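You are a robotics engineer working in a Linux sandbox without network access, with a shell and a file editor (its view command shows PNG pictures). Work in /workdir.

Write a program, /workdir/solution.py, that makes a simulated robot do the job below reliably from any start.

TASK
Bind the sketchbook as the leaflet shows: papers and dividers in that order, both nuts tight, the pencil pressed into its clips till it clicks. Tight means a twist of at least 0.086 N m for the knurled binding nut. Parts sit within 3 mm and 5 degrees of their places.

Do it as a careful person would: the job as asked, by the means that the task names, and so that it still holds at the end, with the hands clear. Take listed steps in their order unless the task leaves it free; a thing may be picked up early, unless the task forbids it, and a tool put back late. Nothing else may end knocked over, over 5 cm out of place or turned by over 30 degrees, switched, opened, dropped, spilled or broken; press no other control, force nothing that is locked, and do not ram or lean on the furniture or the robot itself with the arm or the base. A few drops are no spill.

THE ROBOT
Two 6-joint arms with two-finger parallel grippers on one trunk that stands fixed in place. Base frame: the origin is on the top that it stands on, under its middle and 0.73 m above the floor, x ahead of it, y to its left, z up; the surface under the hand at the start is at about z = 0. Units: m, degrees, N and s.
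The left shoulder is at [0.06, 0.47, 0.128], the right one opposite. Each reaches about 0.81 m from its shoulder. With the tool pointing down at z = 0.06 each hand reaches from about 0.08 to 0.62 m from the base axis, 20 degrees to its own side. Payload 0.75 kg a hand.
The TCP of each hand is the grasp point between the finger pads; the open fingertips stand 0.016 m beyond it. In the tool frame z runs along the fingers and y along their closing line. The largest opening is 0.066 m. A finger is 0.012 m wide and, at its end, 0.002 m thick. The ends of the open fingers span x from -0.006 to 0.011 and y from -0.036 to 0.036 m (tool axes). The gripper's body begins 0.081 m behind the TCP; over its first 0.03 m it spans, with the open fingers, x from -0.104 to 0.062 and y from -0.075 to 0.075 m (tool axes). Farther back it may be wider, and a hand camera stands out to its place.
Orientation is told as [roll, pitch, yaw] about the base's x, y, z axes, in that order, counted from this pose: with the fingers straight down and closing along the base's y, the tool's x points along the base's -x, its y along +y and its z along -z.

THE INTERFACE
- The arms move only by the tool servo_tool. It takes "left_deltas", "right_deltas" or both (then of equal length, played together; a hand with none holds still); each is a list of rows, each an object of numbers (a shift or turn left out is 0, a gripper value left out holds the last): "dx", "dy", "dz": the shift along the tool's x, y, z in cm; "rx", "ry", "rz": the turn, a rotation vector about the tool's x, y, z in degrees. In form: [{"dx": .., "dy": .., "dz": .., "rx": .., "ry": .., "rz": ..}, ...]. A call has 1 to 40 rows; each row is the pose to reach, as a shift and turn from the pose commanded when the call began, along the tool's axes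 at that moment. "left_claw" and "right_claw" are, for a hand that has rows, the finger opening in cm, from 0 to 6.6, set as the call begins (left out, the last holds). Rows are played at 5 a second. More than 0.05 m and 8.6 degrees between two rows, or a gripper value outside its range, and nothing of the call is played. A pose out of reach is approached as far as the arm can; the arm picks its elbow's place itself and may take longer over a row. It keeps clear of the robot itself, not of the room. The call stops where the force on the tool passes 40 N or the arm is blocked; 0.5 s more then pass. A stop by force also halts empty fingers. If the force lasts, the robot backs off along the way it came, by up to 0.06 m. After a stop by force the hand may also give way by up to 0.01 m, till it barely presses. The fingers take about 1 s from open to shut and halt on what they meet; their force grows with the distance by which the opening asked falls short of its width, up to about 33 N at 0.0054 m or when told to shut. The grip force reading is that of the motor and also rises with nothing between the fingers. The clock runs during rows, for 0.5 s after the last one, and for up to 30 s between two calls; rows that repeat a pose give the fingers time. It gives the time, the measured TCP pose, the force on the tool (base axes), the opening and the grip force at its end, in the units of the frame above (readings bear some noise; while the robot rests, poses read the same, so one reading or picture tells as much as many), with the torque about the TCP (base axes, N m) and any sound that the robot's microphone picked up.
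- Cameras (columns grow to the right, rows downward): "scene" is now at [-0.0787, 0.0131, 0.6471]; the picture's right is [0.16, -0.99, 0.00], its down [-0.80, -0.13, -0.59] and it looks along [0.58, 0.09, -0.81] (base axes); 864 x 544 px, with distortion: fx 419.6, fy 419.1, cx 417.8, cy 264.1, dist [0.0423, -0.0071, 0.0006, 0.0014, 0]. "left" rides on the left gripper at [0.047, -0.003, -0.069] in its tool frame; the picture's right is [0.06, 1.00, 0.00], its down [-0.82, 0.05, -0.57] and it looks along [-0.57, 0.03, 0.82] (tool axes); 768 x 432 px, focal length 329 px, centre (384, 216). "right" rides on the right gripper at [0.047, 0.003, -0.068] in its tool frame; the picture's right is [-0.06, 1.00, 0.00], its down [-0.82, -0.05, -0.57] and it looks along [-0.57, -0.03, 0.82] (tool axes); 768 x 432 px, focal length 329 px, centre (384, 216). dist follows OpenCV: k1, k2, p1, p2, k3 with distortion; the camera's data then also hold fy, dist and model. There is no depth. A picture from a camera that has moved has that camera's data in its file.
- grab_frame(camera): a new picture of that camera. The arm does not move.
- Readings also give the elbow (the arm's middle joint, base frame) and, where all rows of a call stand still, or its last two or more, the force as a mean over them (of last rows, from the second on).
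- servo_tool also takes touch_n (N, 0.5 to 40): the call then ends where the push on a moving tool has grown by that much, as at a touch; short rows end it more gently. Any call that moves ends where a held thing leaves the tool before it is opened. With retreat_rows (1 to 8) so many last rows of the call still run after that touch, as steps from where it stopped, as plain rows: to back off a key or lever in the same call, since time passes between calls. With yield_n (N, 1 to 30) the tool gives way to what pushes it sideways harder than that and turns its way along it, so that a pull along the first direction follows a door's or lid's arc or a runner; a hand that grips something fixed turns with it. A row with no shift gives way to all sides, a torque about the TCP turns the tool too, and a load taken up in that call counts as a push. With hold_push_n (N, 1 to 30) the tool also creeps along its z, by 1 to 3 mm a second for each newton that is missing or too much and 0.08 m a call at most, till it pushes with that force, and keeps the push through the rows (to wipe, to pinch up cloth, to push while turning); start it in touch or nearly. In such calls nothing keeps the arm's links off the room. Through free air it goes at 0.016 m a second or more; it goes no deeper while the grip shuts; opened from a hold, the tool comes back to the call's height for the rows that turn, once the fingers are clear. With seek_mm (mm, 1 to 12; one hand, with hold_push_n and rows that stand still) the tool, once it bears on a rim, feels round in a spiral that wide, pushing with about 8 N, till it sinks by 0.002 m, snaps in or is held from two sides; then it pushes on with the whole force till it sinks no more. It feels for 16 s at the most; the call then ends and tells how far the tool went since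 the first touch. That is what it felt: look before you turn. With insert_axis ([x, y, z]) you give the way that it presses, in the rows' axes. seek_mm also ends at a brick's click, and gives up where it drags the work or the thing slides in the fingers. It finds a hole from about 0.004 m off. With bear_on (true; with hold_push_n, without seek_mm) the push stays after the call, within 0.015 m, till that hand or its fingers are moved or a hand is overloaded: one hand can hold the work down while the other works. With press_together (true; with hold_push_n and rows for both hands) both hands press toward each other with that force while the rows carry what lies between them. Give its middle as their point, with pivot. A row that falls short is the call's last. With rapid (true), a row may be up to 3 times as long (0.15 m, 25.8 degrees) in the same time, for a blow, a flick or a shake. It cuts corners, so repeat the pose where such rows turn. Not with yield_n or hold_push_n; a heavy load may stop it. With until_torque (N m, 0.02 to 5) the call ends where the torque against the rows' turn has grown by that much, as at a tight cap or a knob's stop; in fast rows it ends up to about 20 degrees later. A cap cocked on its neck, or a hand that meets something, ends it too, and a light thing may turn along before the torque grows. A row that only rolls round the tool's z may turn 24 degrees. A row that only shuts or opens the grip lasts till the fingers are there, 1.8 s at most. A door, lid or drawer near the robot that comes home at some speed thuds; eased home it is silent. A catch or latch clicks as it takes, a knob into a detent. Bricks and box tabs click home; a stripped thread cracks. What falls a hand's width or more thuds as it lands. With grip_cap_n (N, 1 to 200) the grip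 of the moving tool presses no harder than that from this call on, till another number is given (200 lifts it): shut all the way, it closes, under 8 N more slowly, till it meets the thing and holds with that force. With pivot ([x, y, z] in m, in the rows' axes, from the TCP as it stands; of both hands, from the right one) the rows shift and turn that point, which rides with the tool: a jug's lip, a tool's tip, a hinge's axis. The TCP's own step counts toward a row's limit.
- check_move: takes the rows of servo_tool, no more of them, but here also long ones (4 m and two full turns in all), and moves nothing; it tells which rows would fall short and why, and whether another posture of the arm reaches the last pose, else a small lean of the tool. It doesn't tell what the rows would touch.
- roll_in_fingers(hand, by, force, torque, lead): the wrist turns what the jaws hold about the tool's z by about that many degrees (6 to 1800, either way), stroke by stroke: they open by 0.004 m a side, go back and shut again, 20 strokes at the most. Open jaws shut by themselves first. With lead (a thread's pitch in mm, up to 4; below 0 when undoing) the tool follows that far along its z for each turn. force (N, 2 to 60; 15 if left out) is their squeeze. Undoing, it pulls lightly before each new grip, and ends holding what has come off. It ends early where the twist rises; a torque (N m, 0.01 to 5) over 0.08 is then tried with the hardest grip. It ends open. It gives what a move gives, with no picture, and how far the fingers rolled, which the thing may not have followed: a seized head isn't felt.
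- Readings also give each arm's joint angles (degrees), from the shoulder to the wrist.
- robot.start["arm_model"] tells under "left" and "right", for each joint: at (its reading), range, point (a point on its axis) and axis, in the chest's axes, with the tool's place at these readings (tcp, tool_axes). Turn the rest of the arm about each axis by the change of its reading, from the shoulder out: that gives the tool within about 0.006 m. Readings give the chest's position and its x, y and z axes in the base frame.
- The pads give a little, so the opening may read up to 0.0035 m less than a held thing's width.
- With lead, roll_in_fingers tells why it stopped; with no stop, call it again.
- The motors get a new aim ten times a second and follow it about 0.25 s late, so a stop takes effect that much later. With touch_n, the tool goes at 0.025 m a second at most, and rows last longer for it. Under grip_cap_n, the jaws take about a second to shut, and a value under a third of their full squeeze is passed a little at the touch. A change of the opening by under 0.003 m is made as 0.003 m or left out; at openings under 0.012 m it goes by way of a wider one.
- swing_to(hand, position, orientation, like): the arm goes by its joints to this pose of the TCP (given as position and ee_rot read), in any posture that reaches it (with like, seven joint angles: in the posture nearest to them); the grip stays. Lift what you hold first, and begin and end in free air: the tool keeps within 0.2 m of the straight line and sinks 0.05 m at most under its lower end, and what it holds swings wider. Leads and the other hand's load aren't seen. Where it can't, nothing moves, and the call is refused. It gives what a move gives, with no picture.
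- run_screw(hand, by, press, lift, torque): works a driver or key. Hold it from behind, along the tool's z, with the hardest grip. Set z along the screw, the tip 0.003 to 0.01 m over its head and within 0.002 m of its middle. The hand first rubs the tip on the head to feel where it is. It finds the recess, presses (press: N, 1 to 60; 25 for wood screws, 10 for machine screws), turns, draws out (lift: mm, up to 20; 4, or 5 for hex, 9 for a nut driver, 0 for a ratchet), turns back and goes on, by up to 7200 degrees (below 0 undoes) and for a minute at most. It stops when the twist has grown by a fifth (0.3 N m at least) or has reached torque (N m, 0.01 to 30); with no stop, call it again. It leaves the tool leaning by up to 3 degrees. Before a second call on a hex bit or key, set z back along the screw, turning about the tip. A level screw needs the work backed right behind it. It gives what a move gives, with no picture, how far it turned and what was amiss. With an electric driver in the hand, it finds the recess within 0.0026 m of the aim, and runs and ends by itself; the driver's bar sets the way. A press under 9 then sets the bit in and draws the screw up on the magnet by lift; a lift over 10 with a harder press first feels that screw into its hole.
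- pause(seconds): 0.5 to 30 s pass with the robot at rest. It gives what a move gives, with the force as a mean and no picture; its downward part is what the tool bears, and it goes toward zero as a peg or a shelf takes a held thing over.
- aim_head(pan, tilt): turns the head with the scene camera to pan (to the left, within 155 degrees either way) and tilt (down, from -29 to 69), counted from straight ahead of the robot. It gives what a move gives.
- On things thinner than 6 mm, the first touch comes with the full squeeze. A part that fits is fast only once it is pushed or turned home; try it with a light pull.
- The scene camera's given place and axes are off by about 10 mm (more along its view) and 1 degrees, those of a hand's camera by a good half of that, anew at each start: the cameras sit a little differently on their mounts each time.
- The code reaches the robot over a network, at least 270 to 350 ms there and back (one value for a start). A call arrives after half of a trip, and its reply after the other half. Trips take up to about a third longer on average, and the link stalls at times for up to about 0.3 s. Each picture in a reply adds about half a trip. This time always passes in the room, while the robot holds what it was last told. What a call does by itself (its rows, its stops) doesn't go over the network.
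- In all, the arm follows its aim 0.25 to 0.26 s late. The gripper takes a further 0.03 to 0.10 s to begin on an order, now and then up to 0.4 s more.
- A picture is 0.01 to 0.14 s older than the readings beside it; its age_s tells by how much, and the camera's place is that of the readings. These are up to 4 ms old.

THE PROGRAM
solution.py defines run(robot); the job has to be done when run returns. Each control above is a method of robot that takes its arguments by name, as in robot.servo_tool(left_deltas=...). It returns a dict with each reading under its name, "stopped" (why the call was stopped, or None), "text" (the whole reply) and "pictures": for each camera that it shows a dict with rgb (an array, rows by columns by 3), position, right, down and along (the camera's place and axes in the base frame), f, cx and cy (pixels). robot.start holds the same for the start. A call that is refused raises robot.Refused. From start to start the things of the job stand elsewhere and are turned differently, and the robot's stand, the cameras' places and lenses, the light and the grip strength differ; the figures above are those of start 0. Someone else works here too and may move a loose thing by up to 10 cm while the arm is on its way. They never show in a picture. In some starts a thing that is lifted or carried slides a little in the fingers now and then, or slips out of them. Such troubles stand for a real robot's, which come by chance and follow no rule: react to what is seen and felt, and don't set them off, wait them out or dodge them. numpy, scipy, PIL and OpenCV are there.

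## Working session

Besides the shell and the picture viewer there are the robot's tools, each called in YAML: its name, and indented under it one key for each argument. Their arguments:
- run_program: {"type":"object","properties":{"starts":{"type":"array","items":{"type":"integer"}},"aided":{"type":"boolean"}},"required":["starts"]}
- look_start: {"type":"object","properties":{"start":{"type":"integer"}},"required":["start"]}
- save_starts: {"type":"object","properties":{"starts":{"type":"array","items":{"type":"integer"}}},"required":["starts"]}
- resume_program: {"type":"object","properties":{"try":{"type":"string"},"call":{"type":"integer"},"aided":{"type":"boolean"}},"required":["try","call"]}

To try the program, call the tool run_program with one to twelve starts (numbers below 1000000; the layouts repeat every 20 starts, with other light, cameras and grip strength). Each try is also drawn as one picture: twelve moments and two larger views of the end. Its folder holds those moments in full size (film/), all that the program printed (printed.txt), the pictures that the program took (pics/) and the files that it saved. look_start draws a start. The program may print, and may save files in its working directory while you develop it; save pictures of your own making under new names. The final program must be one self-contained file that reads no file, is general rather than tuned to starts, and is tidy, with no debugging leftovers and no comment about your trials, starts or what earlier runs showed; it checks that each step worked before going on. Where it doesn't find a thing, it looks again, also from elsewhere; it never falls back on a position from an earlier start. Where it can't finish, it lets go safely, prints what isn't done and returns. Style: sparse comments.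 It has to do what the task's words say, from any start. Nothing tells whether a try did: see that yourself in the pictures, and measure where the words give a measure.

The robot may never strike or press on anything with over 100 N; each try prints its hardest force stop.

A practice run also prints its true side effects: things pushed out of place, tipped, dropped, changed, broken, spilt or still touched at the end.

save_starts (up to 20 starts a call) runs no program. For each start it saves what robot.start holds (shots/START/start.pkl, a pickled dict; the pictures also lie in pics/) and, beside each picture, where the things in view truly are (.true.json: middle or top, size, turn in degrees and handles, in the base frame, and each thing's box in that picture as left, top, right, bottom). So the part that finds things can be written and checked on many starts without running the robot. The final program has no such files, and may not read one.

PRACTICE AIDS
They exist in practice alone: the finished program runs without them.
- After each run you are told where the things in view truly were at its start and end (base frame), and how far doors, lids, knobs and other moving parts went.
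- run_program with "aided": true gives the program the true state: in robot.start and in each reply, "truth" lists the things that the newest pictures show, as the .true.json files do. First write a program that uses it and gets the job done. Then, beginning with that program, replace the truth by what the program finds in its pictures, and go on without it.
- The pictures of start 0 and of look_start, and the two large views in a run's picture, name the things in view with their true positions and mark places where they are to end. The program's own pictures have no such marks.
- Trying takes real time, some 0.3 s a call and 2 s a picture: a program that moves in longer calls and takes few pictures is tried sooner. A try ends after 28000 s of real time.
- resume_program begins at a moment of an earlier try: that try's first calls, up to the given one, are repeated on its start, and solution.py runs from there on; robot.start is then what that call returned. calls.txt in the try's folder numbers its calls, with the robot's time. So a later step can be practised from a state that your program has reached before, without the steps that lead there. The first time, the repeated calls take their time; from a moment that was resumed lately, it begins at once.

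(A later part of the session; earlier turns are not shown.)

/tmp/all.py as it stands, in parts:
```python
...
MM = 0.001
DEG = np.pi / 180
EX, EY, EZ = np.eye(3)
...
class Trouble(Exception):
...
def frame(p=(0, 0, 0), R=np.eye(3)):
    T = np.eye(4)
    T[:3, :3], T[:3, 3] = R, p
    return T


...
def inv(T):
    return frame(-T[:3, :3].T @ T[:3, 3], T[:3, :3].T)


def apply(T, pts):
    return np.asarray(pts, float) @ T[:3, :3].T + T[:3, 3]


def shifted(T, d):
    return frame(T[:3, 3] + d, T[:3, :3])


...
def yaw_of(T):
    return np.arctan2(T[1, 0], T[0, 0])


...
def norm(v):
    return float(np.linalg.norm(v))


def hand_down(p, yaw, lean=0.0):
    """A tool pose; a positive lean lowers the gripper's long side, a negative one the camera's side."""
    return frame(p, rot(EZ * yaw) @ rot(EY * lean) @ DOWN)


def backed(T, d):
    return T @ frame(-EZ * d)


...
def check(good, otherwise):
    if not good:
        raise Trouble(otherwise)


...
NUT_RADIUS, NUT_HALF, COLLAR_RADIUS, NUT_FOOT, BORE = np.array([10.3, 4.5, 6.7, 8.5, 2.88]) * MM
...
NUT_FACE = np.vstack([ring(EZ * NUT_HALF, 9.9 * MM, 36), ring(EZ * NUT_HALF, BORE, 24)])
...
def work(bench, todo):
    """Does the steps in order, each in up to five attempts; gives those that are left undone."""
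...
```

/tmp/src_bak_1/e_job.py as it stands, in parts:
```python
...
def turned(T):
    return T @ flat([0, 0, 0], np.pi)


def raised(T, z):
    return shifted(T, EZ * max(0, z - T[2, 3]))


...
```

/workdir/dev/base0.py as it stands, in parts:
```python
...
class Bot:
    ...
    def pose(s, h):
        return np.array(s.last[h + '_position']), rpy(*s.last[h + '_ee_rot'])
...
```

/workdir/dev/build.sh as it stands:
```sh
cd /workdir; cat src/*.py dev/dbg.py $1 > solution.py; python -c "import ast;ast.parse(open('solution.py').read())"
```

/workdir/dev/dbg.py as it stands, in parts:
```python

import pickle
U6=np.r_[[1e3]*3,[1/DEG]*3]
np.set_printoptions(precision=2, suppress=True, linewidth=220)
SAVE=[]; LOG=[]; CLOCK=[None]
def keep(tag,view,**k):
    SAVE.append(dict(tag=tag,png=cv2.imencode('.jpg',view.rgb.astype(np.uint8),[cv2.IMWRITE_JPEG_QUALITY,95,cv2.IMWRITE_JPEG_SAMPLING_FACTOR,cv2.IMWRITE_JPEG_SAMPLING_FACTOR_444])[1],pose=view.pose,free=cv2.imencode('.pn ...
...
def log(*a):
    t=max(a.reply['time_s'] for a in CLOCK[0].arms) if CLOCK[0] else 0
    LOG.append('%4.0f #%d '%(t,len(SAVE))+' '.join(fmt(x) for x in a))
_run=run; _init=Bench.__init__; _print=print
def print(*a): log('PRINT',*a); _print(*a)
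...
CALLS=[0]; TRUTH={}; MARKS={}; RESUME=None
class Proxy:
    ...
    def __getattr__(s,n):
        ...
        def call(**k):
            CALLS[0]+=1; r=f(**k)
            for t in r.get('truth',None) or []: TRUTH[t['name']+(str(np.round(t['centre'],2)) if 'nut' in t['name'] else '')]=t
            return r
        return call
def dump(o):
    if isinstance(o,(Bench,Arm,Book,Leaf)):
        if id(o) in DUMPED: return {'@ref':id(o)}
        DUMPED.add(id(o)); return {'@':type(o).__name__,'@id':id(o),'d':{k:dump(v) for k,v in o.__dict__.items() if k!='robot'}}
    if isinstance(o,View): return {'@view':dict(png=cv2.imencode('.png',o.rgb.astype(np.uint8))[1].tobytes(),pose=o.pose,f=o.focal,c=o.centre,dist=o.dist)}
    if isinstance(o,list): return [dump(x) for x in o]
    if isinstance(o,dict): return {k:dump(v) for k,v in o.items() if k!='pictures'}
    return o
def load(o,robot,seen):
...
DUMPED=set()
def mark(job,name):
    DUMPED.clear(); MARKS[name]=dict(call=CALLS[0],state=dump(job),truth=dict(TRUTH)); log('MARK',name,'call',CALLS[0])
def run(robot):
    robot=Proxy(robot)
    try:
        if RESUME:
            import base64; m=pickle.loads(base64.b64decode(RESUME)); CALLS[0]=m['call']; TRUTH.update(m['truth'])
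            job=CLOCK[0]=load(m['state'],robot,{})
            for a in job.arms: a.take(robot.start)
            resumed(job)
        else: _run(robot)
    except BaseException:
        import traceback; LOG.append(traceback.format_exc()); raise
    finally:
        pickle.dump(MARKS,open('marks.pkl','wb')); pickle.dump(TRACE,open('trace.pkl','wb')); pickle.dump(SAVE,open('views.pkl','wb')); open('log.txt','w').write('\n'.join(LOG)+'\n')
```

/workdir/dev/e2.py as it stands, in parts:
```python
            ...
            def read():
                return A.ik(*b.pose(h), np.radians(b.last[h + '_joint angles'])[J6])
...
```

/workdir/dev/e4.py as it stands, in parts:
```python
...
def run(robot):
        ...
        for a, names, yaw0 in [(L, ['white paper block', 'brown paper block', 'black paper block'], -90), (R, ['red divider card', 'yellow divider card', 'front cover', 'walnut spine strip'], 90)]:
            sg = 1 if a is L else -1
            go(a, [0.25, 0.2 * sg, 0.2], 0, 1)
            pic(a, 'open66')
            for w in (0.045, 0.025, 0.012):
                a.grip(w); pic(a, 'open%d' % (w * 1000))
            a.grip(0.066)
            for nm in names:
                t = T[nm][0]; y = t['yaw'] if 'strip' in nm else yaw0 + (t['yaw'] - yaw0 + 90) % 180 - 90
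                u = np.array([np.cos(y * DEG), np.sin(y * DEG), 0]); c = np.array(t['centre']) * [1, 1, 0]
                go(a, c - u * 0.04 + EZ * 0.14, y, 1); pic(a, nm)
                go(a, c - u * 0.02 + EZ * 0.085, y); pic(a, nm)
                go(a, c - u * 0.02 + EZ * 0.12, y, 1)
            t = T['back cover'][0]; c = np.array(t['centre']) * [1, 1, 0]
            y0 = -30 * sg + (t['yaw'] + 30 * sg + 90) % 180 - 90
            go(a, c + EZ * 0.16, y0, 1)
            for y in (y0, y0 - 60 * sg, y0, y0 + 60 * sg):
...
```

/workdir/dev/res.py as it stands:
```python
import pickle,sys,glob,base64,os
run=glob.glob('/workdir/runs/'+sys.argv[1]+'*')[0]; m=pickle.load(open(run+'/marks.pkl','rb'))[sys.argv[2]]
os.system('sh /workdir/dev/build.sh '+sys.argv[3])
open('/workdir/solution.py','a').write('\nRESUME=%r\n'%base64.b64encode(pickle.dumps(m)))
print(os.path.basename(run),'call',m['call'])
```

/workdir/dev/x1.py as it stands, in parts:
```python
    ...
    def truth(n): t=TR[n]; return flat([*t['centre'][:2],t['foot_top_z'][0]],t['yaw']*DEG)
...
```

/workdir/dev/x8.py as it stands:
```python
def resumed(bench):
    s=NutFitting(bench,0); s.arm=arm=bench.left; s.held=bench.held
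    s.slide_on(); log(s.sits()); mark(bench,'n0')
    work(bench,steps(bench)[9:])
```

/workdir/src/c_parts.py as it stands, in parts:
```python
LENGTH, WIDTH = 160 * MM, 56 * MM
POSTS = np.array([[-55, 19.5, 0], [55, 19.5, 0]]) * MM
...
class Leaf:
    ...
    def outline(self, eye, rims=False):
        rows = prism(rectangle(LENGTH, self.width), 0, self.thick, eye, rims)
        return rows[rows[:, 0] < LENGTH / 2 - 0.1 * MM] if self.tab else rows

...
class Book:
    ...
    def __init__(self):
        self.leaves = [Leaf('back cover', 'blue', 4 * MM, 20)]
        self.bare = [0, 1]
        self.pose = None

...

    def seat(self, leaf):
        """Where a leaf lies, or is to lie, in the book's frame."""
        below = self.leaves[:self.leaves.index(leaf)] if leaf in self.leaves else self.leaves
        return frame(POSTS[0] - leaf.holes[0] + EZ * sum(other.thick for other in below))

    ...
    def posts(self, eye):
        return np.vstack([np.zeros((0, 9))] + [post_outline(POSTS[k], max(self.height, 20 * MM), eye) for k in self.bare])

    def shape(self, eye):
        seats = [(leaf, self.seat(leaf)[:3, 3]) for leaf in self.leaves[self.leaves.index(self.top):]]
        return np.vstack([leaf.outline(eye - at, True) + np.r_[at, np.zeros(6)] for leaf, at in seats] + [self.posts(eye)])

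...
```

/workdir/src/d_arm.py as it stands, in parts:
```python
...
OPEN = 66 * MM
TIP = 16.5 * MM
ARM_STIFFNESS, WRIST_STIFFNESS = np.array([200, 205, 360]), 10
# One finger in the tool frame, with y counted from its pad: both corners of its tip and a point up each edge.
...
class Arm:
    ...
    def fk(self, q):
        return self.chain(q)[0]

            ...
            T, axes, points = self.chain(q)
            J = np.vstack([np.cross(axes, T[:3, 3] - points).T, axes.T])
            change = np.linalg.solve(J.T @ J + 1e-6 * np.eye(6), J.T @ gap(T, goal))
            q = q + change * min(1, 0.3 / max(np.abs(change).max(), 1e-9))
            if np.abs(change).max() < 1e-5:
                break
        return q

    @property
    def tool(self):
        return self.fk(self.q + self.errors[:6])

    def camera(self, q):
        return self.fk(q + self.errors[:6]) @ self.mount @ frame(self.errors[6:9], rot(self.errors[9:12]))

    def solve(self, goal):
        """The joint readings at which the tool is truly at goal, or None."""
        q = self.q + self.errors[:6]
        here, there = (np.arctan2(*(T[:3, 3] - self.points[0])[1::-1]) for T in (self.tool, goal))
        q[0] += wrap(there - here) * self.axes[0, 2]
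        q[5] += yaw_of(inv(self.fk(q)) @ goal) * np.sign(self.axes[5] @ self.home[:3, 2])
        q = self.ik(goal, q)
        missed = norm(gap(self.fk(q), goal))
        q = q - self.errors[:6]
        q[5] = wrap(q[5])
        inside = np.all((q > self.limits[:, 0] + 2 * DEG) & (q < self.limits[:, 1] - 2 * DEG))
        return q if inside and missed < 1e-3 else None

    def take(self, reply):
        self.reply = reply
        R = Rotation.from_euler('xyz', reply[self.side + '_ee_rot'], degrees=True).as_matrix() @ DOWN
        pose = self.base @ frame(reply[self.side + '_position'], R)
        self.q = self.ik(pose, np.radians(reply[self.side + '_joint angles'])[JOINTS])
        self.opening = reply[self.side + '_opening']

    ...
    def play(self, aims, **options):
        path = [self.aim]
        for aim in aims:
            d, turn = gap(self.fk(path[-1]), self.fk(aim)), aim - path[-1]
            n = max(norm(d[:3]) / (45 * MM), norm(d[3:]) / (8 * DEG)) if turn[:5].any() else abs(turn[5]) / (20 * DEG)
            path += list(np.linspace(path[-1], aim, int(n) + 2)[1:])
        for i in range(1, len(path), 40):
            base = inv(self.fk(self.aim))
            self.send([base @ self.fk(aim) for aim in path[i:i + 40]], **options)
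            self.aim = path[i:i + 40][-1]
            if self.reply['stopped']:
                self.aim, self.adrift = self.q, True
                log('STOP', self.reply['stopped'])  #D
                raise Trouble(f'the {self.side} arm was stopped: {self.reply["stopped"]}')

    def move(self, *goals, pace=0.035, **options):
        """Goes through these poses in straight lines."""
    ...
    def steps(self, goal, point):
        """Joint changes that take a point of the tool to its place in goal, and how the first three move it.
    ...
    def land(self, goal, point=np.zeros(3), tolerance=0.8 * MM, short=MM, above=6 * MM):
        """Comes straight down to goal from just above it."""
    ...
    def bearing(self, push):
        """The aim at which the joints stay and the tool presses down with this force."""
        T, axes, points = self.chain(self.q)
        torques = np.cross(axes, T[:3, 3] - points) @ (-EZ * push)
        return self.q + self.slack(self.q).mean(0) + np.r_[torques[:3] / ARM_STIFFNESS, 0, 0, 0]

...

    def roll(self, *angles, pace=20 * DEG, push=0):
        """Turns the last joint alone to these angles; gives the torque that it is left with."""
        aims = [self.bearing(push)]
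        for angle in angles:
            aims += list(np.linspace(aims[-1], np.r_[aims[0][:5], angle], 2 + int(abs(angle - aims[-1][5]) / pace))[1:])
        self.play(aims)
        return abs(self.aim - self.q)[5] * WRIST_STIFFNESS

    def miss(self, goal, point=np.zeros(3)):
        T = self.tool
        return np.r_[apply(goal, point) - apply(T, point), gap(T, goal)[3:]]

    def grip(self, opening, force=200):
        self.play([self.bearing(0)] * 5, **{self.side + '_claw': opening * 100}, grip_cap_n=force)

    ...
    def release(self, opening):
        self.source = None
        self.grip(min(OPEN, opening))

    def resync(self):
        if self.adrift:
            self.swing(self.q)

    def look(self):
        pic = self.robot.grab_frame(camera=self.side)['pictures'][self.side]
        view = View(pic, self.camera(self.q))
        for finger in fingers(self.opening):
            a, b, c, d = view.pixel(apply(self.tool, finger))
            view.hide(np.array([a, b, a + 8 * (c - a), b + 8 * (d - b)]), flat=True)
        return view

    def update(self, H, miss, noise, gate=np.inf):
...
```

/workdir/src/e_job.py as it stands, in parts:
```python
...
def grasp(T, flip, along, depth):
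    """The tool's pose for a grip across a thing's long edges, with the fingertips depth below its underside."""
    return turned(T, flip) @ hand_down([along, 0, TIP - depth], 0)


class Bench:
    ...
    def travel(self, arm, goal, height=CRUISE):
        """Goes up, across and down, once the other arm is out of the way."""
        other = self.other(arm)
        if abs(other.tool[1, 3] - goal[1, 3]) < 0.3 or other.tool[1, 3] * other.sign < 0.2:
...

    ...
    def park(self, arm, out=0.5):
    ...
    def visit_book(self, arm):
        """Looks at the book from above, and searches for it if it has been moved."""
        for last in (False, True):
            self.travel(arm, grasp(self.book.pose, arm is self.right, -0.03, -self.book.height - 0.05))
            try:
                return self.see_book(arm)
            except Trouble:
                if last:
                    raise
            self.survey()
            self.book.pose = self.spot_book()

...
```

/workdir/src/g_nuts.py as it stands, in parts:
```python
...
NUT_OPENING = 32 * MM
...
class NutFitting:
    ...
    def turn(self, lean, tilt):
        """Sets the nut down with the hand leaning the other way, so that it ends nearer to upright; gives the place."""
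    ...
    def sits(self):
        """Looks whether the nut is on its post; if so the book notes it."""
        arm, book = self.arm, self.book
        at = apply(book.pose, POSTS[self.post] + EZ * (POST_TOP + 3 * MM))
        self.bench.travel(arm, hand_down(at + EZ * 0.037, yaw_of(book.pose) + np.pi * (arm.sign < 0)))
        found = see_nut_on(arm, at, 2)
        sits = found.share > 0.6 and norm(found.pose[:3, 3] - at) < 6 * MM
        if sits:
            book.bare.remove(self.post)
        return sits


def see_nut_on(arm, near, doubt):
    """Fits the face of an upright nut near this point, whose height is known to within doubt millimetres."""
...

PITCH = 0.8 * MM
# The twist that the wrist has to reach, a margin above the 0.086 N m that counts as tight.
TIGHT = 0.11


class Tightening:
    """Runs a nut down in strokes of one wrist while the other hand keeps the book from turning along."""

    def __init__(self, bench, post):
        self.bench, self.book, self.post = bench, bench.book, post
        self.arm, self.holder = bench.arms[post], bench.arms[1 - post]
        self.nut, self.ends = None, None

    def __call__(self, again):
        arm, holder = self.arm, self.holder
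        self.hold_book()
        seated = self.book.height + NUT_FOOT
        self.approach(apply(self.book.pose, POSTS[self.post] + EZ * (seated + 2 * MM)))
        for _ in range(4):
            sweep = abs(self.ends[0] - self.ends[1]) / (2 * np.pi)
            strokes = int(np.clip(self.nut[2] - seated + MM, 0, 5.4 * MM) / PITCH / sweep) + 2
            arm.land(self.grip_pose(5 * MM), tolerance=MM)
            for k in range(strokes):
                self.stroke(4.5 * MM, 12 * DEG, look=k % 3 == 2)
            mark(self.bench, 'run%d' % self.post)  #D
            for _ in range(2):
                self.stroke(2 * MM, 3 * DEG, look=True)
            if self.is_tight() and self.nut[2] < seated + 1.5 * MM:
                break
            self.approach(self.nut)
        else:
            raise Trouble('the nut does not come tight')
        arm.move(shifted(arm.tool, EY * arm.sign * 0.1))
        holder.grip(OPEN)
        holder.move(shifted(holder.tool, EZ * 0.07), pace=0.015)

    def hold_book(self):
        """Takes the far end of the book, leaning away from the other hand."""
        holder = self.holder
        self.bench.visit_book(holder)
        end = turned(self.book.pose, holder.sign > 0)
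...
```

View /workdir/v/a.png

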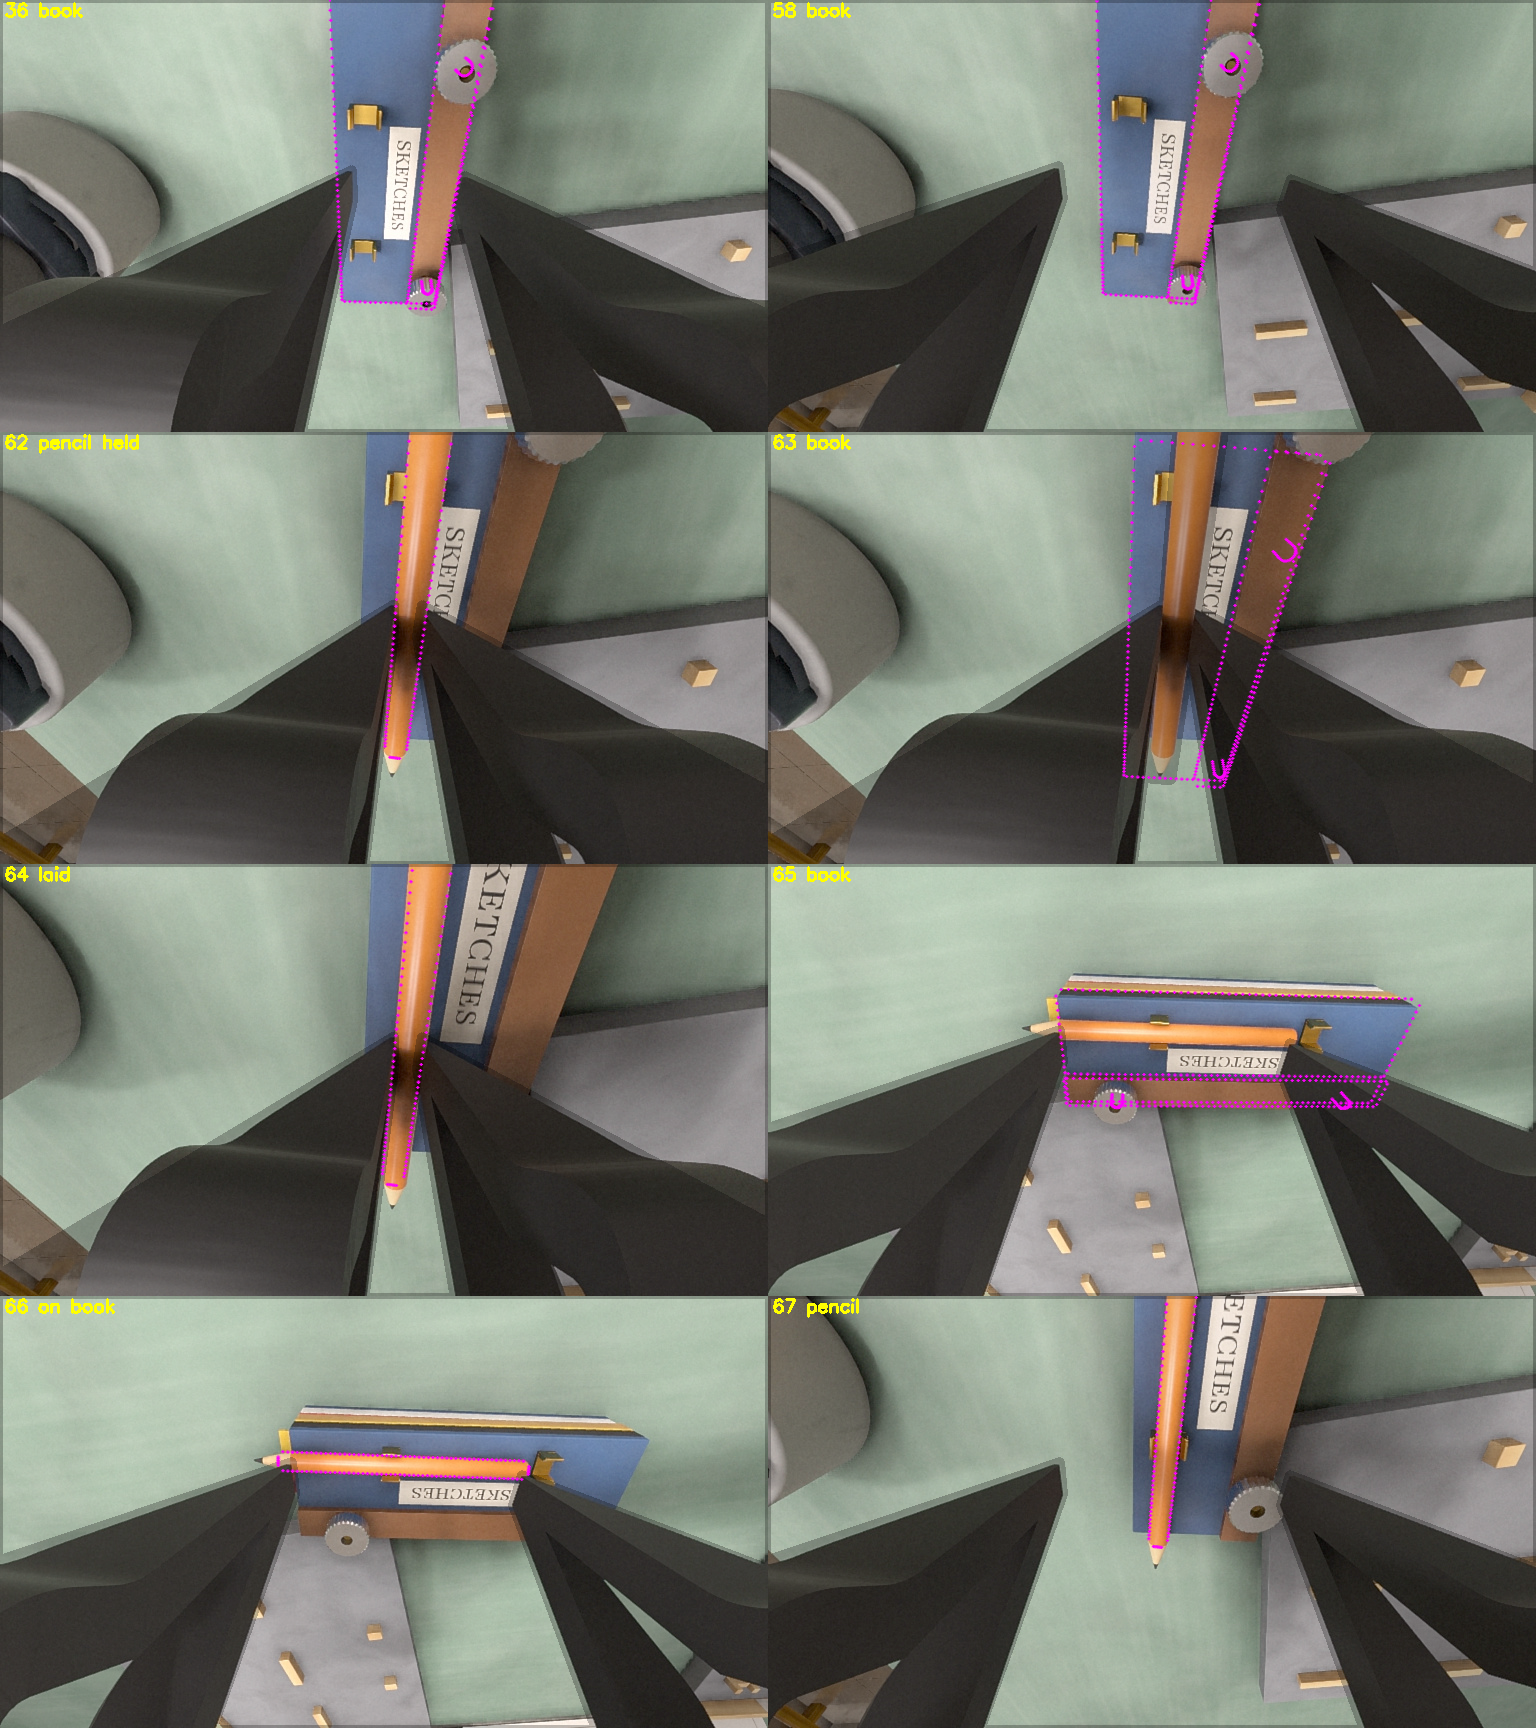

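```bash
cd /workdir && python - <<'E'
def sub(p,a,b,n=1):
    s=open(p).read(); assert s.count(a)>=1,(p,a); open(p,'w').write(s.replace(a,b) if n==0 else s.replace(a,b,n))
def cut(p,a,b,new):
    s=open(p).read(); i=s.index(a); j=s.index(b,i) if b else len(s); open(p,'w').write(s[:i]+new+s[j:])
# debug: wall clock
sub('dev/dbg.py',"import pickle\n","import pickle,time\nT0=time.time(); TIMES=[]; WALL=[75*60]\n")
sub('dev/dbg.py',"LOG.append('%4.0f #%d '%(t,len(SAVE))","LOG.append('%4.0f %4.1fm #%d '%(t,(time.time()-T0)/60,len(SAVE))")
sub('dev/dbg.py',"            CALLS[0]+=1; r=f(**k)\n","            if time.time()-T0>WALL[0]: raise KeyboardInterrupt('wall')\n            CALLS[0]+=1; t=time.time(); r=f(**k); TIMES.append('%d %s %.1f %.1f'%(CALLS[0],n,r['time_s'] if 'time_s' in r else -1,time.time()-t))\n")
sub('dev/dbg.py',"        pickle.dump(MARKS","        open('times.txt','w').write('\\n'.join(TIMES)+'\\n'); LOG.append('wall %s %s'%(time.ctime(T0),time.ctime()))\n        pickle.dump(MARKS")
sub('dev/dbg.py',"            resumed(job)","            if 'bare' in job.book.__dict__: job.book.nuts={k:0.0528 for k in (0,1) if k not in job.book.__dict__.pop('bare',[]) }\n            resumed(job)")
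sub('dev/dbg.py',"job.book.nuts={k:0.0528 for k in (0,1) if k not in job.book.__dict__.pop('bare',[]) }","b=job.book.__dict__.pop('bare'); job.book.nuts={k:0.0528 for k in (0,1) if k not in b}")
sub('dev/dbg.py',"def mark(job,name):","def truth(*names): return [(k[:6],t['centre'],t.get('turn_deg',t.get('turned',t.get('yaw')))) for k,t in LAST.items() if any(n in k for n in names)]\nLAST={}\ndef mark(job,name):")
sub('dev/dbg.py',"            return r\n","            if r.get('truth'): LAST.clear(); LAST.update({t['name']+str(i):t for i,t in enumerate(r['truth'])})\n            return r\n")
# book with nuts
p='src/c_parts.py'
sub(p,"        self.bare = [0, 1]\n","        self.nuts = {}\n")
sub(p,"    def seat(self, leaf):","    @property\n    def bare(self):\n        return [k for k in (0, 1) if k not in self.nuts]\n\n    def seat(self, leaf):")
sub(p,"        return np.vstack([leaf.outline(eye - at, True) + np.r_[at, np.zeros(6)] for leaf, at in seats] + [self.posts(eye)])",
"        parts = [(leaf.outline(eye - at, True), at) for leaf, at in seats] + [(NUT_FACE, POSTS[k] + EZ * z) for k, z in self.nuts.items()]\n        return np.vstack([rows + np.r_[at, np.zeros(6)] for rows, at in parts] + [self.posts(eye)])")
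sub('src/g_nuts.py',"            book.bare.remove(self.post)","            book.nuts[self.post] = at[2]")
p='src/e_job.py'
sub(p,"            self.travel(arm, grasp(self.book.pose, arm is self.right, -0.03, -self.book.height - 0.05))\n","            self.travel(arm, grasp(self.book.pose, arm is self.right, -0.055, -self.book.height - 0.06))\n            arm.grip(OPEN)\n")
p='src/d_arm.py'
cut(p,"    def roll(self","    def miss(",'''    def roll(self, angle, opening, pace=23 * DEG):
        """Sets the fingers, then turns the last joint alone to this angle."""
        start = self.bearing(0)
        turning = np.linspace(start, np.r_[start[:5], angle], 2 + int(abs(angle - start[5]) / pace))[1:]
        self.play([self.aim, *turning], **{self.side + '_claw': opening * 100}, grip_cap_n=200)

''')
sub(p,"abs(turn[5]) / (20 * DEG)","abs(turn[5]) / (23.5 * DEG)")
sub(p,"if turn[:5].any() else","if turn[:5].any() else")
sub(p,"ARM_STIFFNESS, WRIST_STIFFNESS = np.array([200, 205, 360]), 10","ARM_STIFFNESS = np.array([200, 205, 360])")
cut('src/g_nuts.py',"PITCH = 0.8",None,'''PITCH = 0.8 * MM
# The twist that the wrist has to reach, a margin above the 0.086 N m that counts as tight.
TIGHT = 0.11
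# A nut that is set on its post is at least this many turns above the strip.
FREE_TURNS = 5.1


class Tightening:
    """Spins a nut down in long strokes, then tightens it while the other hand keeps the book from turning along."""

    def __init__(self, bench, post):
        self.bench, self.book, self.post = bench, bench.book, post
        self.arm, self.holder = bench.arms[post], bench.arms[1 - post]
        self.free = FREE_TURNS * 2 * np.pi

    def __call__(self, again):
        arm, holder = self.arm, self.holder
        if self.free > np.pi:
            self.run_down()
        mark(self.bench, 'run%d' % self.post)  #D
        self.hold_book()
        self.tighten()
        arm.move(shifted(arm.tool, EY * arm.sign * 0.1))
        holder.grip(OPEN)
        holder.move(shifted(holder.tool, EZ * 0.07), pace=0.015)

    def straddle(self, roll, clear):
        """Comes down round the nut with the last joint at this angle and the fingertips clear of the strip by so much."""
        arm, book = self.arm, self.book
        near = apply(book.pose, POSTS[self.post] + EZ * book.nuts[self.post])
        q = arm.solve(self.over(near, 0.095))
        check(q is not None, 'the nut is out of reach')
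        above = arm.fk(np.r_[q[:5], roll] + arm.errors[:6])
        if norm(arm.miss(above)[:2]) > 0.04:
            arm.move(shifted(above, EY * arm.sign * 0.08))
        arm.move(above)
        arm.grip(NUT_OPENING + 2 * MM)
        found = see_nut_on(arm, near, 0.7)
        check(found.share > 0.5, 'the nut is not on its post')
        arm.land(frame([*found.pose[:2, 3], book.height + clear + TIP], above[:3, :3]), tolerance=MM)

    def over(self, point, z):
        return hand_down([*point[:2], z], yaw_of(self.book.pose) + np.pi * (self.arm.sign < 0))

    def run_down(self):
        arm = self.arm
        low, high = arm.limits[5] + [4 * DEG, -4 * DEG]
        self.bench.visit_book(arm)
        self.bench.park(self.holder)
        self.straddle(arm.q[5], 4.5 * MM)
        while self.free > 0:
            sweep = min(self.free, high - low)
            arm.roll(low + sweep, NUT_OPENING + 2 * MM)
            self.free -= sweep
            self.book.nuts[self.post] -= PITCH * sweep / (2 * np.pi)
            arm.roll(low, 0)
            log('    spun', sweep / DEG, arm.opening * 1e3, (arm.aim - arm.q)[5] / DEG, arm.tool[:3, 3] * 1e3, truth('nut', 'back'))  #D
            check(abs(arm.opening - 2 * NUT_RADIUS) < 3 * MM, 'the fingers missed the nut')
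        arm.release(NUT_OPENING + 2 * MM)
        arm.move(raised(arm.tool, 0.1), pace=0.015)

    def hold_book(self):
        """Takes the far end of the book, leaning away from the other hand."""
        holder = self.holder
        self.bench.visit_book(holder)
        end = turned(self.book.pose, holder.sign > 0)
        goal = backed(end @ hand_down([70 * MM, 0, 22 * MM], 0, 30 * DEG), TIP)
        holder.move(raised(holder.tool, 0.1), shifted(goal, EZ * 0.07))
        holder.move(shifted(goal, EZ * 0.03), goal, pace=0.012)
        log('  holder', holder.miss(goal) * U6)  #D
        check(norm(holder.miss(goal)[:3]) < 8 * MM, 'the fingers did not pass round the book')

    def tighten(self):
        """Turns till the twist rises, with the gripper's long side away from the other hand, and then till the pads slip."""
        arm, book, holder = self.arm, self.book, self.holder
        start = arm.limits[5, 1] - 6 * DEG
        self.straddle(start, 3 * MM)
        holder.grip(0, 20)
        check(abs(holder.opening - WIDTH) < 4 * MM, 'the fingers missed the book')
        for _ in range(3):
            t = arm.reply['time_s']  #D
            arm.take(arm.robot.roll_in_fingers(hand=arm.side, by=720, force=60, torque=TIGHT, lead=PITCH / MM))
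            arm.aim, arm.adrift = arm.bearing(0), True
            log('  tried', arm.reply['stopped'], arm.reply.get('fingers rolled'), arm.reply.get('strokes'), arm.reply['time_s'] - t, arm.q[5] / DEG, arm.tool[:3, 3] * 1e3, truth('nut', 'back'))  #D
            if 'torque asked' in (arm.reply['stopped'] or ''):
                break
        else:
            raise Trouble('the nut does not come tight')
        book.nuts[self.post] = book.height + NUT_FOOT
        keep('tight', arm.look())  #D
        log(truth('nut', 'back'))  #D
        arm.roll(start, NUT_OPENING + 2 * MM)
        arm.roll(start - 100 * DEG, 0, 8 * DEG)
        arm.release(NUT_OPENING + 2 * MM)
        keep('tight', arm.look())  #D
        log('  slipped', truth('nut', 'back'))  #D
        arm.move(raised(arm.tool, 0.11), pace=0.015)
        arm.resync()
''')
E
python - <<'E'
import pickle,glob
r=pickle.load(open('/workdir/shots/0/start.pkl','rb'))
for s in('left','right'): print(s,r['arm_model'][s]['range'][-1],r['arm_model'][s]['axis'][-1],r['arm_model'][s]['tool_axes'])
m=pickle.load(open('/workdir/runs/032_start1/marks.pkl','rb'))
print(list(m)); print(list(m['n0']['truth'].values())[0])
import numpy as np
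T=pickle.load(open('/workdir/runs/032_start1/trace.pkl','rb'))
for side,t0 in(('left',855),('right',1440)):
    print(side,[(round(t['t']),round(np.degrees(t['q'][5]))) for t in T if t['side']==side and t0<t['t']<t0+22])
E
```

```text
left [-175.0, 175.0] [0.0083, -0.0109, 0.9999] [[-1.0, 0.0002, 0.0075], [0.0002, 0.9999, 0.0109], [-0.0075, 0.0109, -0.9999]]
right [-175.0, 175.0] [-0.0068, -0.0103, -0.9999] [[-1.0, -0.0001, 0.006], [-0.0001, 0.9999, -0.0103], [-0.006, -0.0103, -0.9999]]
['n0', 'fitting the right nut', 'run0', 'tightening the left nut', 'run1', 'tightening the right nut', 'down']
{'name': 'back cover', 'centre': [0.176, 0.003, 0.025], 'size': [0.16, 0.056, 0.05], 'yaw': -90.0, 'tilt': 0, 'foot_top_z': [0.0, 0.05]}
left [(856, 171), (858, 171), (861, 64), (863, 64), (865, 171), (867, 171), (870, 63), (872, 63), (874, 170), (876, 171)]
right [(1442, 75), (1444, 171), (1446, 172), (1448, 75), (1450, 76), (1452, 76), (1455, 171), (1457, 172), (1459, 75), (1461, 76)]
```

```bash
cd /workdir && cat > dev/ed.py <<'E'
def sub(p,a,b,n=1):
    s=open(p).read(); assert s.count(a)>=1,(p,a); open(p,'w').write(s.replace(a,b) if n==0 else s.replace(a,b,n))
def cut(p,a,b,new):
    s=open(p).read(); i=s.index(a); j=s.index(b,i) if b else len(s); open(p,'w').write(s[:i]+new+s[j:])
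E
python - <<'E'
exec(open('dev/ed.py').read())
p='src/d_arm.py'
sub(p,"        q[5] += yaw_of(inv(self.fk(q)) @ goal) * np.sign(self.axes[5] @ self.home[:3, 2])","        q[5] += yaw_of(inv(self.fk(q)) @ goal) * self.clockwise")
sub(p,"    @property\n    def tool(self):","    @property\n    def clockwise(self):\n        return np.sign(self.axes[5] @ self.home[:3, 2])\n\n    @property\n    def tool(self):")
p='src/g_nuts.py'
sub(p,"        low, high = arm.limits[5] + [4 * DEG, -4 * DEG]\n","        end = arm.clockwise * (arm.limits[5, 1] - 4 * DEG)\n")
sub(p,"min(self.free, high - low)","min(self.free, 2 * abs(end))")
sub(p,"arm.roll(low + sweep,","arm.roll(end - arm.clockwise * sweep,")
sub(p,"arm.roll(low, 0)","arm.roll(end, 0)")
sub(p,"        start = arm.limits[5, 1] - 6 * DEG\n","        start, end = arm.limits[5, 1] - 52 * DEG + arm.clockwise * np.array([-47, 47]) * DEG\n")
sub(p,"arm.roll(start - 100 * DEG, 0, 8 * DEG)","arm.roll(end, 0, 8 * DEG)")
sub('dev/dbg.py',"t.get('turn_deg',t.get('turned',t.get('yaw')))","t['yaw']")
E
cat > dev/x8.py <<'E'
def resumed(bench):
    WALL[0]=25*60
    bench.robot.pause(seconds=3)
    work(bench,steps(bench)[10:11])
E
python dev/res.py 032 'fitting the right nut' dev/x8.py
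```

```text
032_start1 call 368
```

resume_program:
  try: "032_start1"
  call: 368
  aided: true

```text
start 1: the program crashed; ended at 785 s after 0 calls; force stops 0; side effects: none; picture: runs/033_start1/film.png
truly, at the start (base frame, m): back cover middle [0.324, 0.071, 0.025], turned -86.0 degrees; white paper block middle [0.342, 0.359, 0.03], turned -92.0 degrees; red divider card middle [0.361, -0.192, 0.027], turned -87.0 degrees; brown paper block middle [0.429, 0.355, 0.03], turned -92.0 degrees; yellow divider card middle [0.274, -0.196, 0.027], turned -87.0 degrees; black paper block middle [0.255, 0.362, 0.03], turned -92.0 degrees; front cover middle [0.448, -0.189, 0.033], turned -87.0 degrees; walnut spine strip middle [0.356, -0.068, 0.028], turned 3.0 degrees; knurled binding nut middle [0.238, 0.238, 0.025], turned -92.0 degrees; knurled binding nut middle [0.426, 0.196, 0.009], turned 52.0 degrees; orange pocket pencil middle [0.398, 0.232, 0.029], turned -2.0 degrees; cover parts board middle [0.366, -0.163, 0.016], turned -87.0 degrees; paper parts board middle [0.347, 0.329, 0.016], turned -92.0 degrees; leaflet middle [0.619, 0.09, 0.133], turned -90.0 degrees
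truly, at the end (base frame, m): back cover middle [0.176, 0.003, 0.025], turned -90.0 degrees; white paper block middle [0.177, 0.003, 0.008], turned -90.0 degrees; red divider card middle [0.177, -0.001, 0.013], turned -90.0 degrees; brown paper block middle [0.177, 0.003, 0.018], turned -90.0 degrees; yellow divider card middle [0.176, -0.001, 0.023], turned -90.0 degrees; black paper block middle [0.176, 0.003, 0.028], turned -90.0 degrees; front cover middle [0.177, 0.003, 0.039], turned -90.0 degrees; walnut spine strip middle [0.196, 0.003, 0.038], turned 90.0 degrees; knurled binding nut middle [0.196, 0.058, 0.051], turned -125.0 degrees; knurled binding nut middle [0.196, -0.052, 0.051], turned -152.0 degrees; orange pocket pencil middle [0.398, 0.232, 0.029], turned -2.0 degrees; cover parts board middle [0.366, -0.163, 0.016], turned -87.0 degrees; paper parts board middle [0.347, 0.329, 0.016], turned -92.0 degrees; leaflet middle [0.619, 0.09, 0.133], turned -90.0 degrees
Traceback (most recent call last):
  File "solution.py", line 1797, in run
    job=CLOCK[0]=load(m['state'],robot,{})
                 ~~~~^^^^^^^^^^^^^^^^^^^^^
  File "solution.py", line 1782, in load
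    for k,v in o['d'].items(): setattr(x,k,load(v,robot,seen))
                                           ~~~~^^^^^^^^^^^^^^
  File "solution.py", line 1782, in load
    for k,v in o['d'].items(): setattr(x,k,load(v,robot,seen))
                               ~~~~~~~^^^^^^^^^^^^^^^^^^^^^^^^
AttributeError: property 'bare' of 'Book' object has no setter
```

```bash
cd /workdir; cut -c1-260 runs/033_start1/log.txt; awk '{printf "%s %s %.1f/%.0f | ", $1,substr($2,1,5),$3-p,$4; p=$3}' runs/033_start1/times.txt
```

```text
Traceback (most recent call last):
  File "solution.py", line 1797, in run
    job=CLOCK[0]=load(m['state'],robot,{})
                 ~~~~^^^^^^^^^^^^^^^^^^^^^
  File "solution.py", line 1782, in load
    for k,v in o['d'].items(): setattr(x,k,load(v,robot,seen))
                                           ~~~~^^^^^^^^^^^^^^
  File "solution.py", line 1782, in load
    for k,v in o['d'].items(): setattr(x,k,load(v,robot,seen))
                               ~~~~~~~^^^^^^^^^^^^^^^^^^^^^^^^
AttributeError: property 'bare' of 'Book' object has no setter

wall Tue Dec 29 07:28:09 2026 Tue Dec 29 07:39:14 2026
  0.0/0 | 
```

```bash
cd /workdir && python - <<'E'
exec(open('dev/ed.py').read())
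sub('dev/dbg.py',"setattr(x,k,load(v,robot,seen))","x.__dict__[k]=load(v,robot,seen)")
sub('dev/dbg.py',"def run(robot):\n","def run(robot):\n    global T0; robot.start; T0=time.time()\n")
E
python dev/res.py 032 'fitting the right nut' dev/x8.py
```

```text
032_start1 call 368
```

resume_program:
  try: "032_start1"
  call: 368
  aided: true

```text
start 1: the program ran to its end; ended at 997 s after 53 calls; force stops 0; side effects: none; picture: runs/034_start1/film.png
truly, at the start (base frame, m): back cover middle [0.324, 0.071, 0.025], turned -86.0 degrees; white paper block middle [0.342, 0.359, 0.03], turned -92.0 degrees; red divider card middle [0.361, -0.192, 0.027], turned -87.0 degrees; brown paper block middle [0.429, 0.355, 0.03], turned -92.0 degrees; yellow divider card middle [0.274, -0.196, 0.027], turned -87.0 degrees; black paper block middle [0.255, 0.362, 0.03], turned -92.0 degrees; front cover middle [0.448, -0.189, 0.033], turned -87.0 degrees; walnut spine strip middle [0.356, -0.068, 0.028], turned 3.0 degrees; knurled binding nut middle [0.238, 0.238, 0.025], turned -92.0 degrees; knurled binding nut middle [0.426, 0.196, 0.009], turned 52.0 degrees; orange pocket pencil middle [0.398, 0.232, 0.029], turned -2.0 degrees; cover parts board middle [0.366, -0.163, 0.016], turned -87.0 degrees; paper parts board middle [0.347, 0.329, 0.016], turned -92.0 degrees; leaflet middle [0.619, 0.09, 0.133], turned -90.0 degrees
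truly, at the end (base frame, m): back cover middle [0.175, 0.008, 0.025], turned -91.0 degrees; white paper block middle [0.175, 0.008, 0.008], turned -91.0 degrees; red divider card middle [0.175, 0.004, 0.013], turned -91.0 degrees; brown paper block middle [0.175, 0.008, 0.018], turned -90.0 degrees; yellow divider card middle [0.175, 0.004, 0.023], turned -90.0 degrees; black paper block middle [0.175, 0.008, 0.028], turned -90.0 degrees; front cover middle [0.175, 0.008, 0.038], turned -90.0 degrees; walnut spine strip middle [0.194, 0.008, 0.038], turned 89.0 degrees; knurled binding nut middle [0.195, 0.063, 0.046], turned -161.0 degrees; knurled binding nut middle [0.194, -0.047, 0.051], turned -152.0 degrees; orange pocket pencil middle [0.398, 0.232, 0.029], turned -2.0 degrees; cover parts board middle [0.366, -0.163, 0.016], turned -87.0 degrees; paper parts board middle [0.347, 0.329, 0.016], turned -92.0 degrees; leaflet middle [0.619, 0.09, 0.133], turned -90.0 degrees
```

```bash
cd /workdir; cut -c1-260 runs/034_start1/log.txt; awk '{printf "%s %s %.1f/%.0f | ", $1,substr($2,1,5),$3-p,$4; p=$3}' runs/034_start1/times.txt
```

```text
 794  0.1m #1 book 0.76 0.76 [1.03 1.28 2.02 0.09 -0.62 -0.07] [0.21 -0.35 -0.25 1.34 0.75 -0.73]
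 800  0.2m #1   nut on 0.60 0.97 [189.1 52.0 52.3]
 814  0.9m #2     spun 342.00 19.30 -0.59 [188.6 53.9 61.7] [('back c', [0.176, 0.004, 0.025], -91.0), ('walnut', [0.196, 0.003, 0.038], 90.0), ('knurle', [0.196, 0.059, 0.051], -107.0), ('knurle', [0.195, -0.051, 0.051], -152.0)]
 824  1.8m #2     spun 342.00 19.60 -0.73 [188.1 55.2 62.4] [('back c', [0.175, 0.005, 0.026], -91.0), ('walnut', [0.195, 0.004, 0.039], 89.0), ('knurle', [0.196, 0.059, 0.05], -88.0), ('knurle', [0.194, -0.05, 0.051], -152.0)]
 834  2.7m #2     spun 342.00 19.50 -0.96 [188.4 55.7 62.6] [('back c', [0.175, 0.006, 0.025], -91.0), ('walnut', [0.195, 0.005, 0.038], 89.0), ('knurle', [0.196, 0.06, 0.049], -66.0), ('knurle', [0.194, -0.05, 0.051], -153.0)]
 843  3.5m #2     spun 342.00 19.80 -0.64 [188.1 56.4 63.1] [('back c', [0.175, 0.007, 0.026], -92.0), ('walnut', [0.194, 0.005, 0.039], 89.0), ('knurle', [0.196, 0.061, 0.049], -44.0), ('knurle', [0.193, -0.049, 0.051], -153.0)]
 853  4.4m #2     spun 342.00 19.50 -0.91 [188.1 56.6 63.5] [('back c', [0.174, 0.007, 0.025], -92.0), ('walnut', [0.194, 0.006, 0.038], 88.0), ('knurle', [0.196, 0.062, 0.048], -22.0), ('knurle', [0.192, -0.048, 0.051], -153.0)]
 859  5.1m #2     spun 126.00 19.30 -0.02 [187.6 57.2 64.1] [('back c', [0.174, 0.008, 0.025], -91.0), ('walnut', [0.193, 0.007, 0.038], 89.0), ('knurle', [0.195, 0.063, 0.047], -149.0), ('knurle', [0.192, -0.047, 0.051], -153.0)]
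 863  5.2m #2 MARK run0 call 393
 878  5.4m #3 book 0.71 0.86 [-2.69 1.13 0.33 -0.03 -0.49 -1.14] [0.52 0.25 0.02 -0.39 3.54 -3.38]
 893  5.5m #3   holder [1.16 -0.34 -1.28 0.11 -0.26 -0.23]
 907  5.7m #3   nut on 0.68 0.88 [187.7 58.4 48.6]
 976 20.6m #4   tried the twist at the wrist rose to the torque asked for 309.00 3 60.30 -117.42 [188.2 58.8 60.2] [('back c', [0.174, 0.009, 0.026], -91.0), ('walnut', [0.193, 0.009, 0.039], 89.0), ('knurle', [0.194, 0.065, 0.047], -102.0), ('knurle', [0.193,
 976 20.7m #5 [('back c', [0.174, 0.009, 0.026], -91.0), ('walnut', [0.193, 0.009, 0.039], 89.0), ('knurle', [0.194, 0.065, 0.047], -102.0), ('knurle', [0.193, -0.045, 0.053], -152.0)]
 986 23.2m #6   slipped [('back c', [0.175, 0.009, 0.026], -91.0), ('walnut', [0.194, 0.009, 0.039], 89.0), ('knurle', [0.195, 0.064, 0.047], -162.0), ('knurle', [0.193, -0.046, 0.053], -153.0)]
 997 25.0m #6 MARK tightening the left nut call 421
wall Tue Dec 29 07:40:11 2026 Tue Dec 29 08:05:09 2026
369 pause 788.8/2 | 370 servo 2.9/2 | 371 servo 1.9/1 | 372 grab_ -794.6/1 | 373 servo 797.0/1 | 374 servo 1.9/1 | 375 servo 1.9/1 | 376 grab_ -800.8/1 | 377 servo 803.8/1 | 378 servo 1.3/1 | 379 servo 2.2/1 | 380 servo 3.3/2 | 381 servo 4.7/38 | 382 servo 4.8/11 | 383 servo 5.0/44 | 384 servo 4.9/12 | 385 servo 4.8/42 | 386 servo 4.7/12 | 387 servo 4.7/40 | 388 servo 4.7/10 | 389 servo 4.8/43 | 390 servo 3.0/11 | 391 servo 3.2/27 | 392 servo 1.9/9 | 393 servo 2.2/1 | 394 servo 7.6/4 | 395 servo 5.5/3 | 396 servo 1.9/2 | 397 grab_ -879.0/1 | 398 servo 888.5/5 | 399 servo 1.8/1 | 400 servo 3.4/2 | 401 servo 8.9/5 | 402 servo 1.5/1 | 403 servo 2.2/1 | 404 servo 1.9/1 | 405 grab_ -908.2/1 | 406 servo 911.4/2 | 407 servo 1.2/1 | 408 servo 1.4/1 | 409 servo 2.3/1 | 410 servo 1.8/12 | 411 roll_ 58.5/880 |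 412 grab_ -976.6/7 | 413 servo 981.2/61 | 414 servo 3.9/57 | 415 servo 1.9/24 | 416 grab_ -987.0/5 | 417 servo 989.9/37 | 418 swing 1.1/16 | 419 servo 2.5/35 | 420 servo 1.8/12 | 421 servo 2.9/7 | 
```

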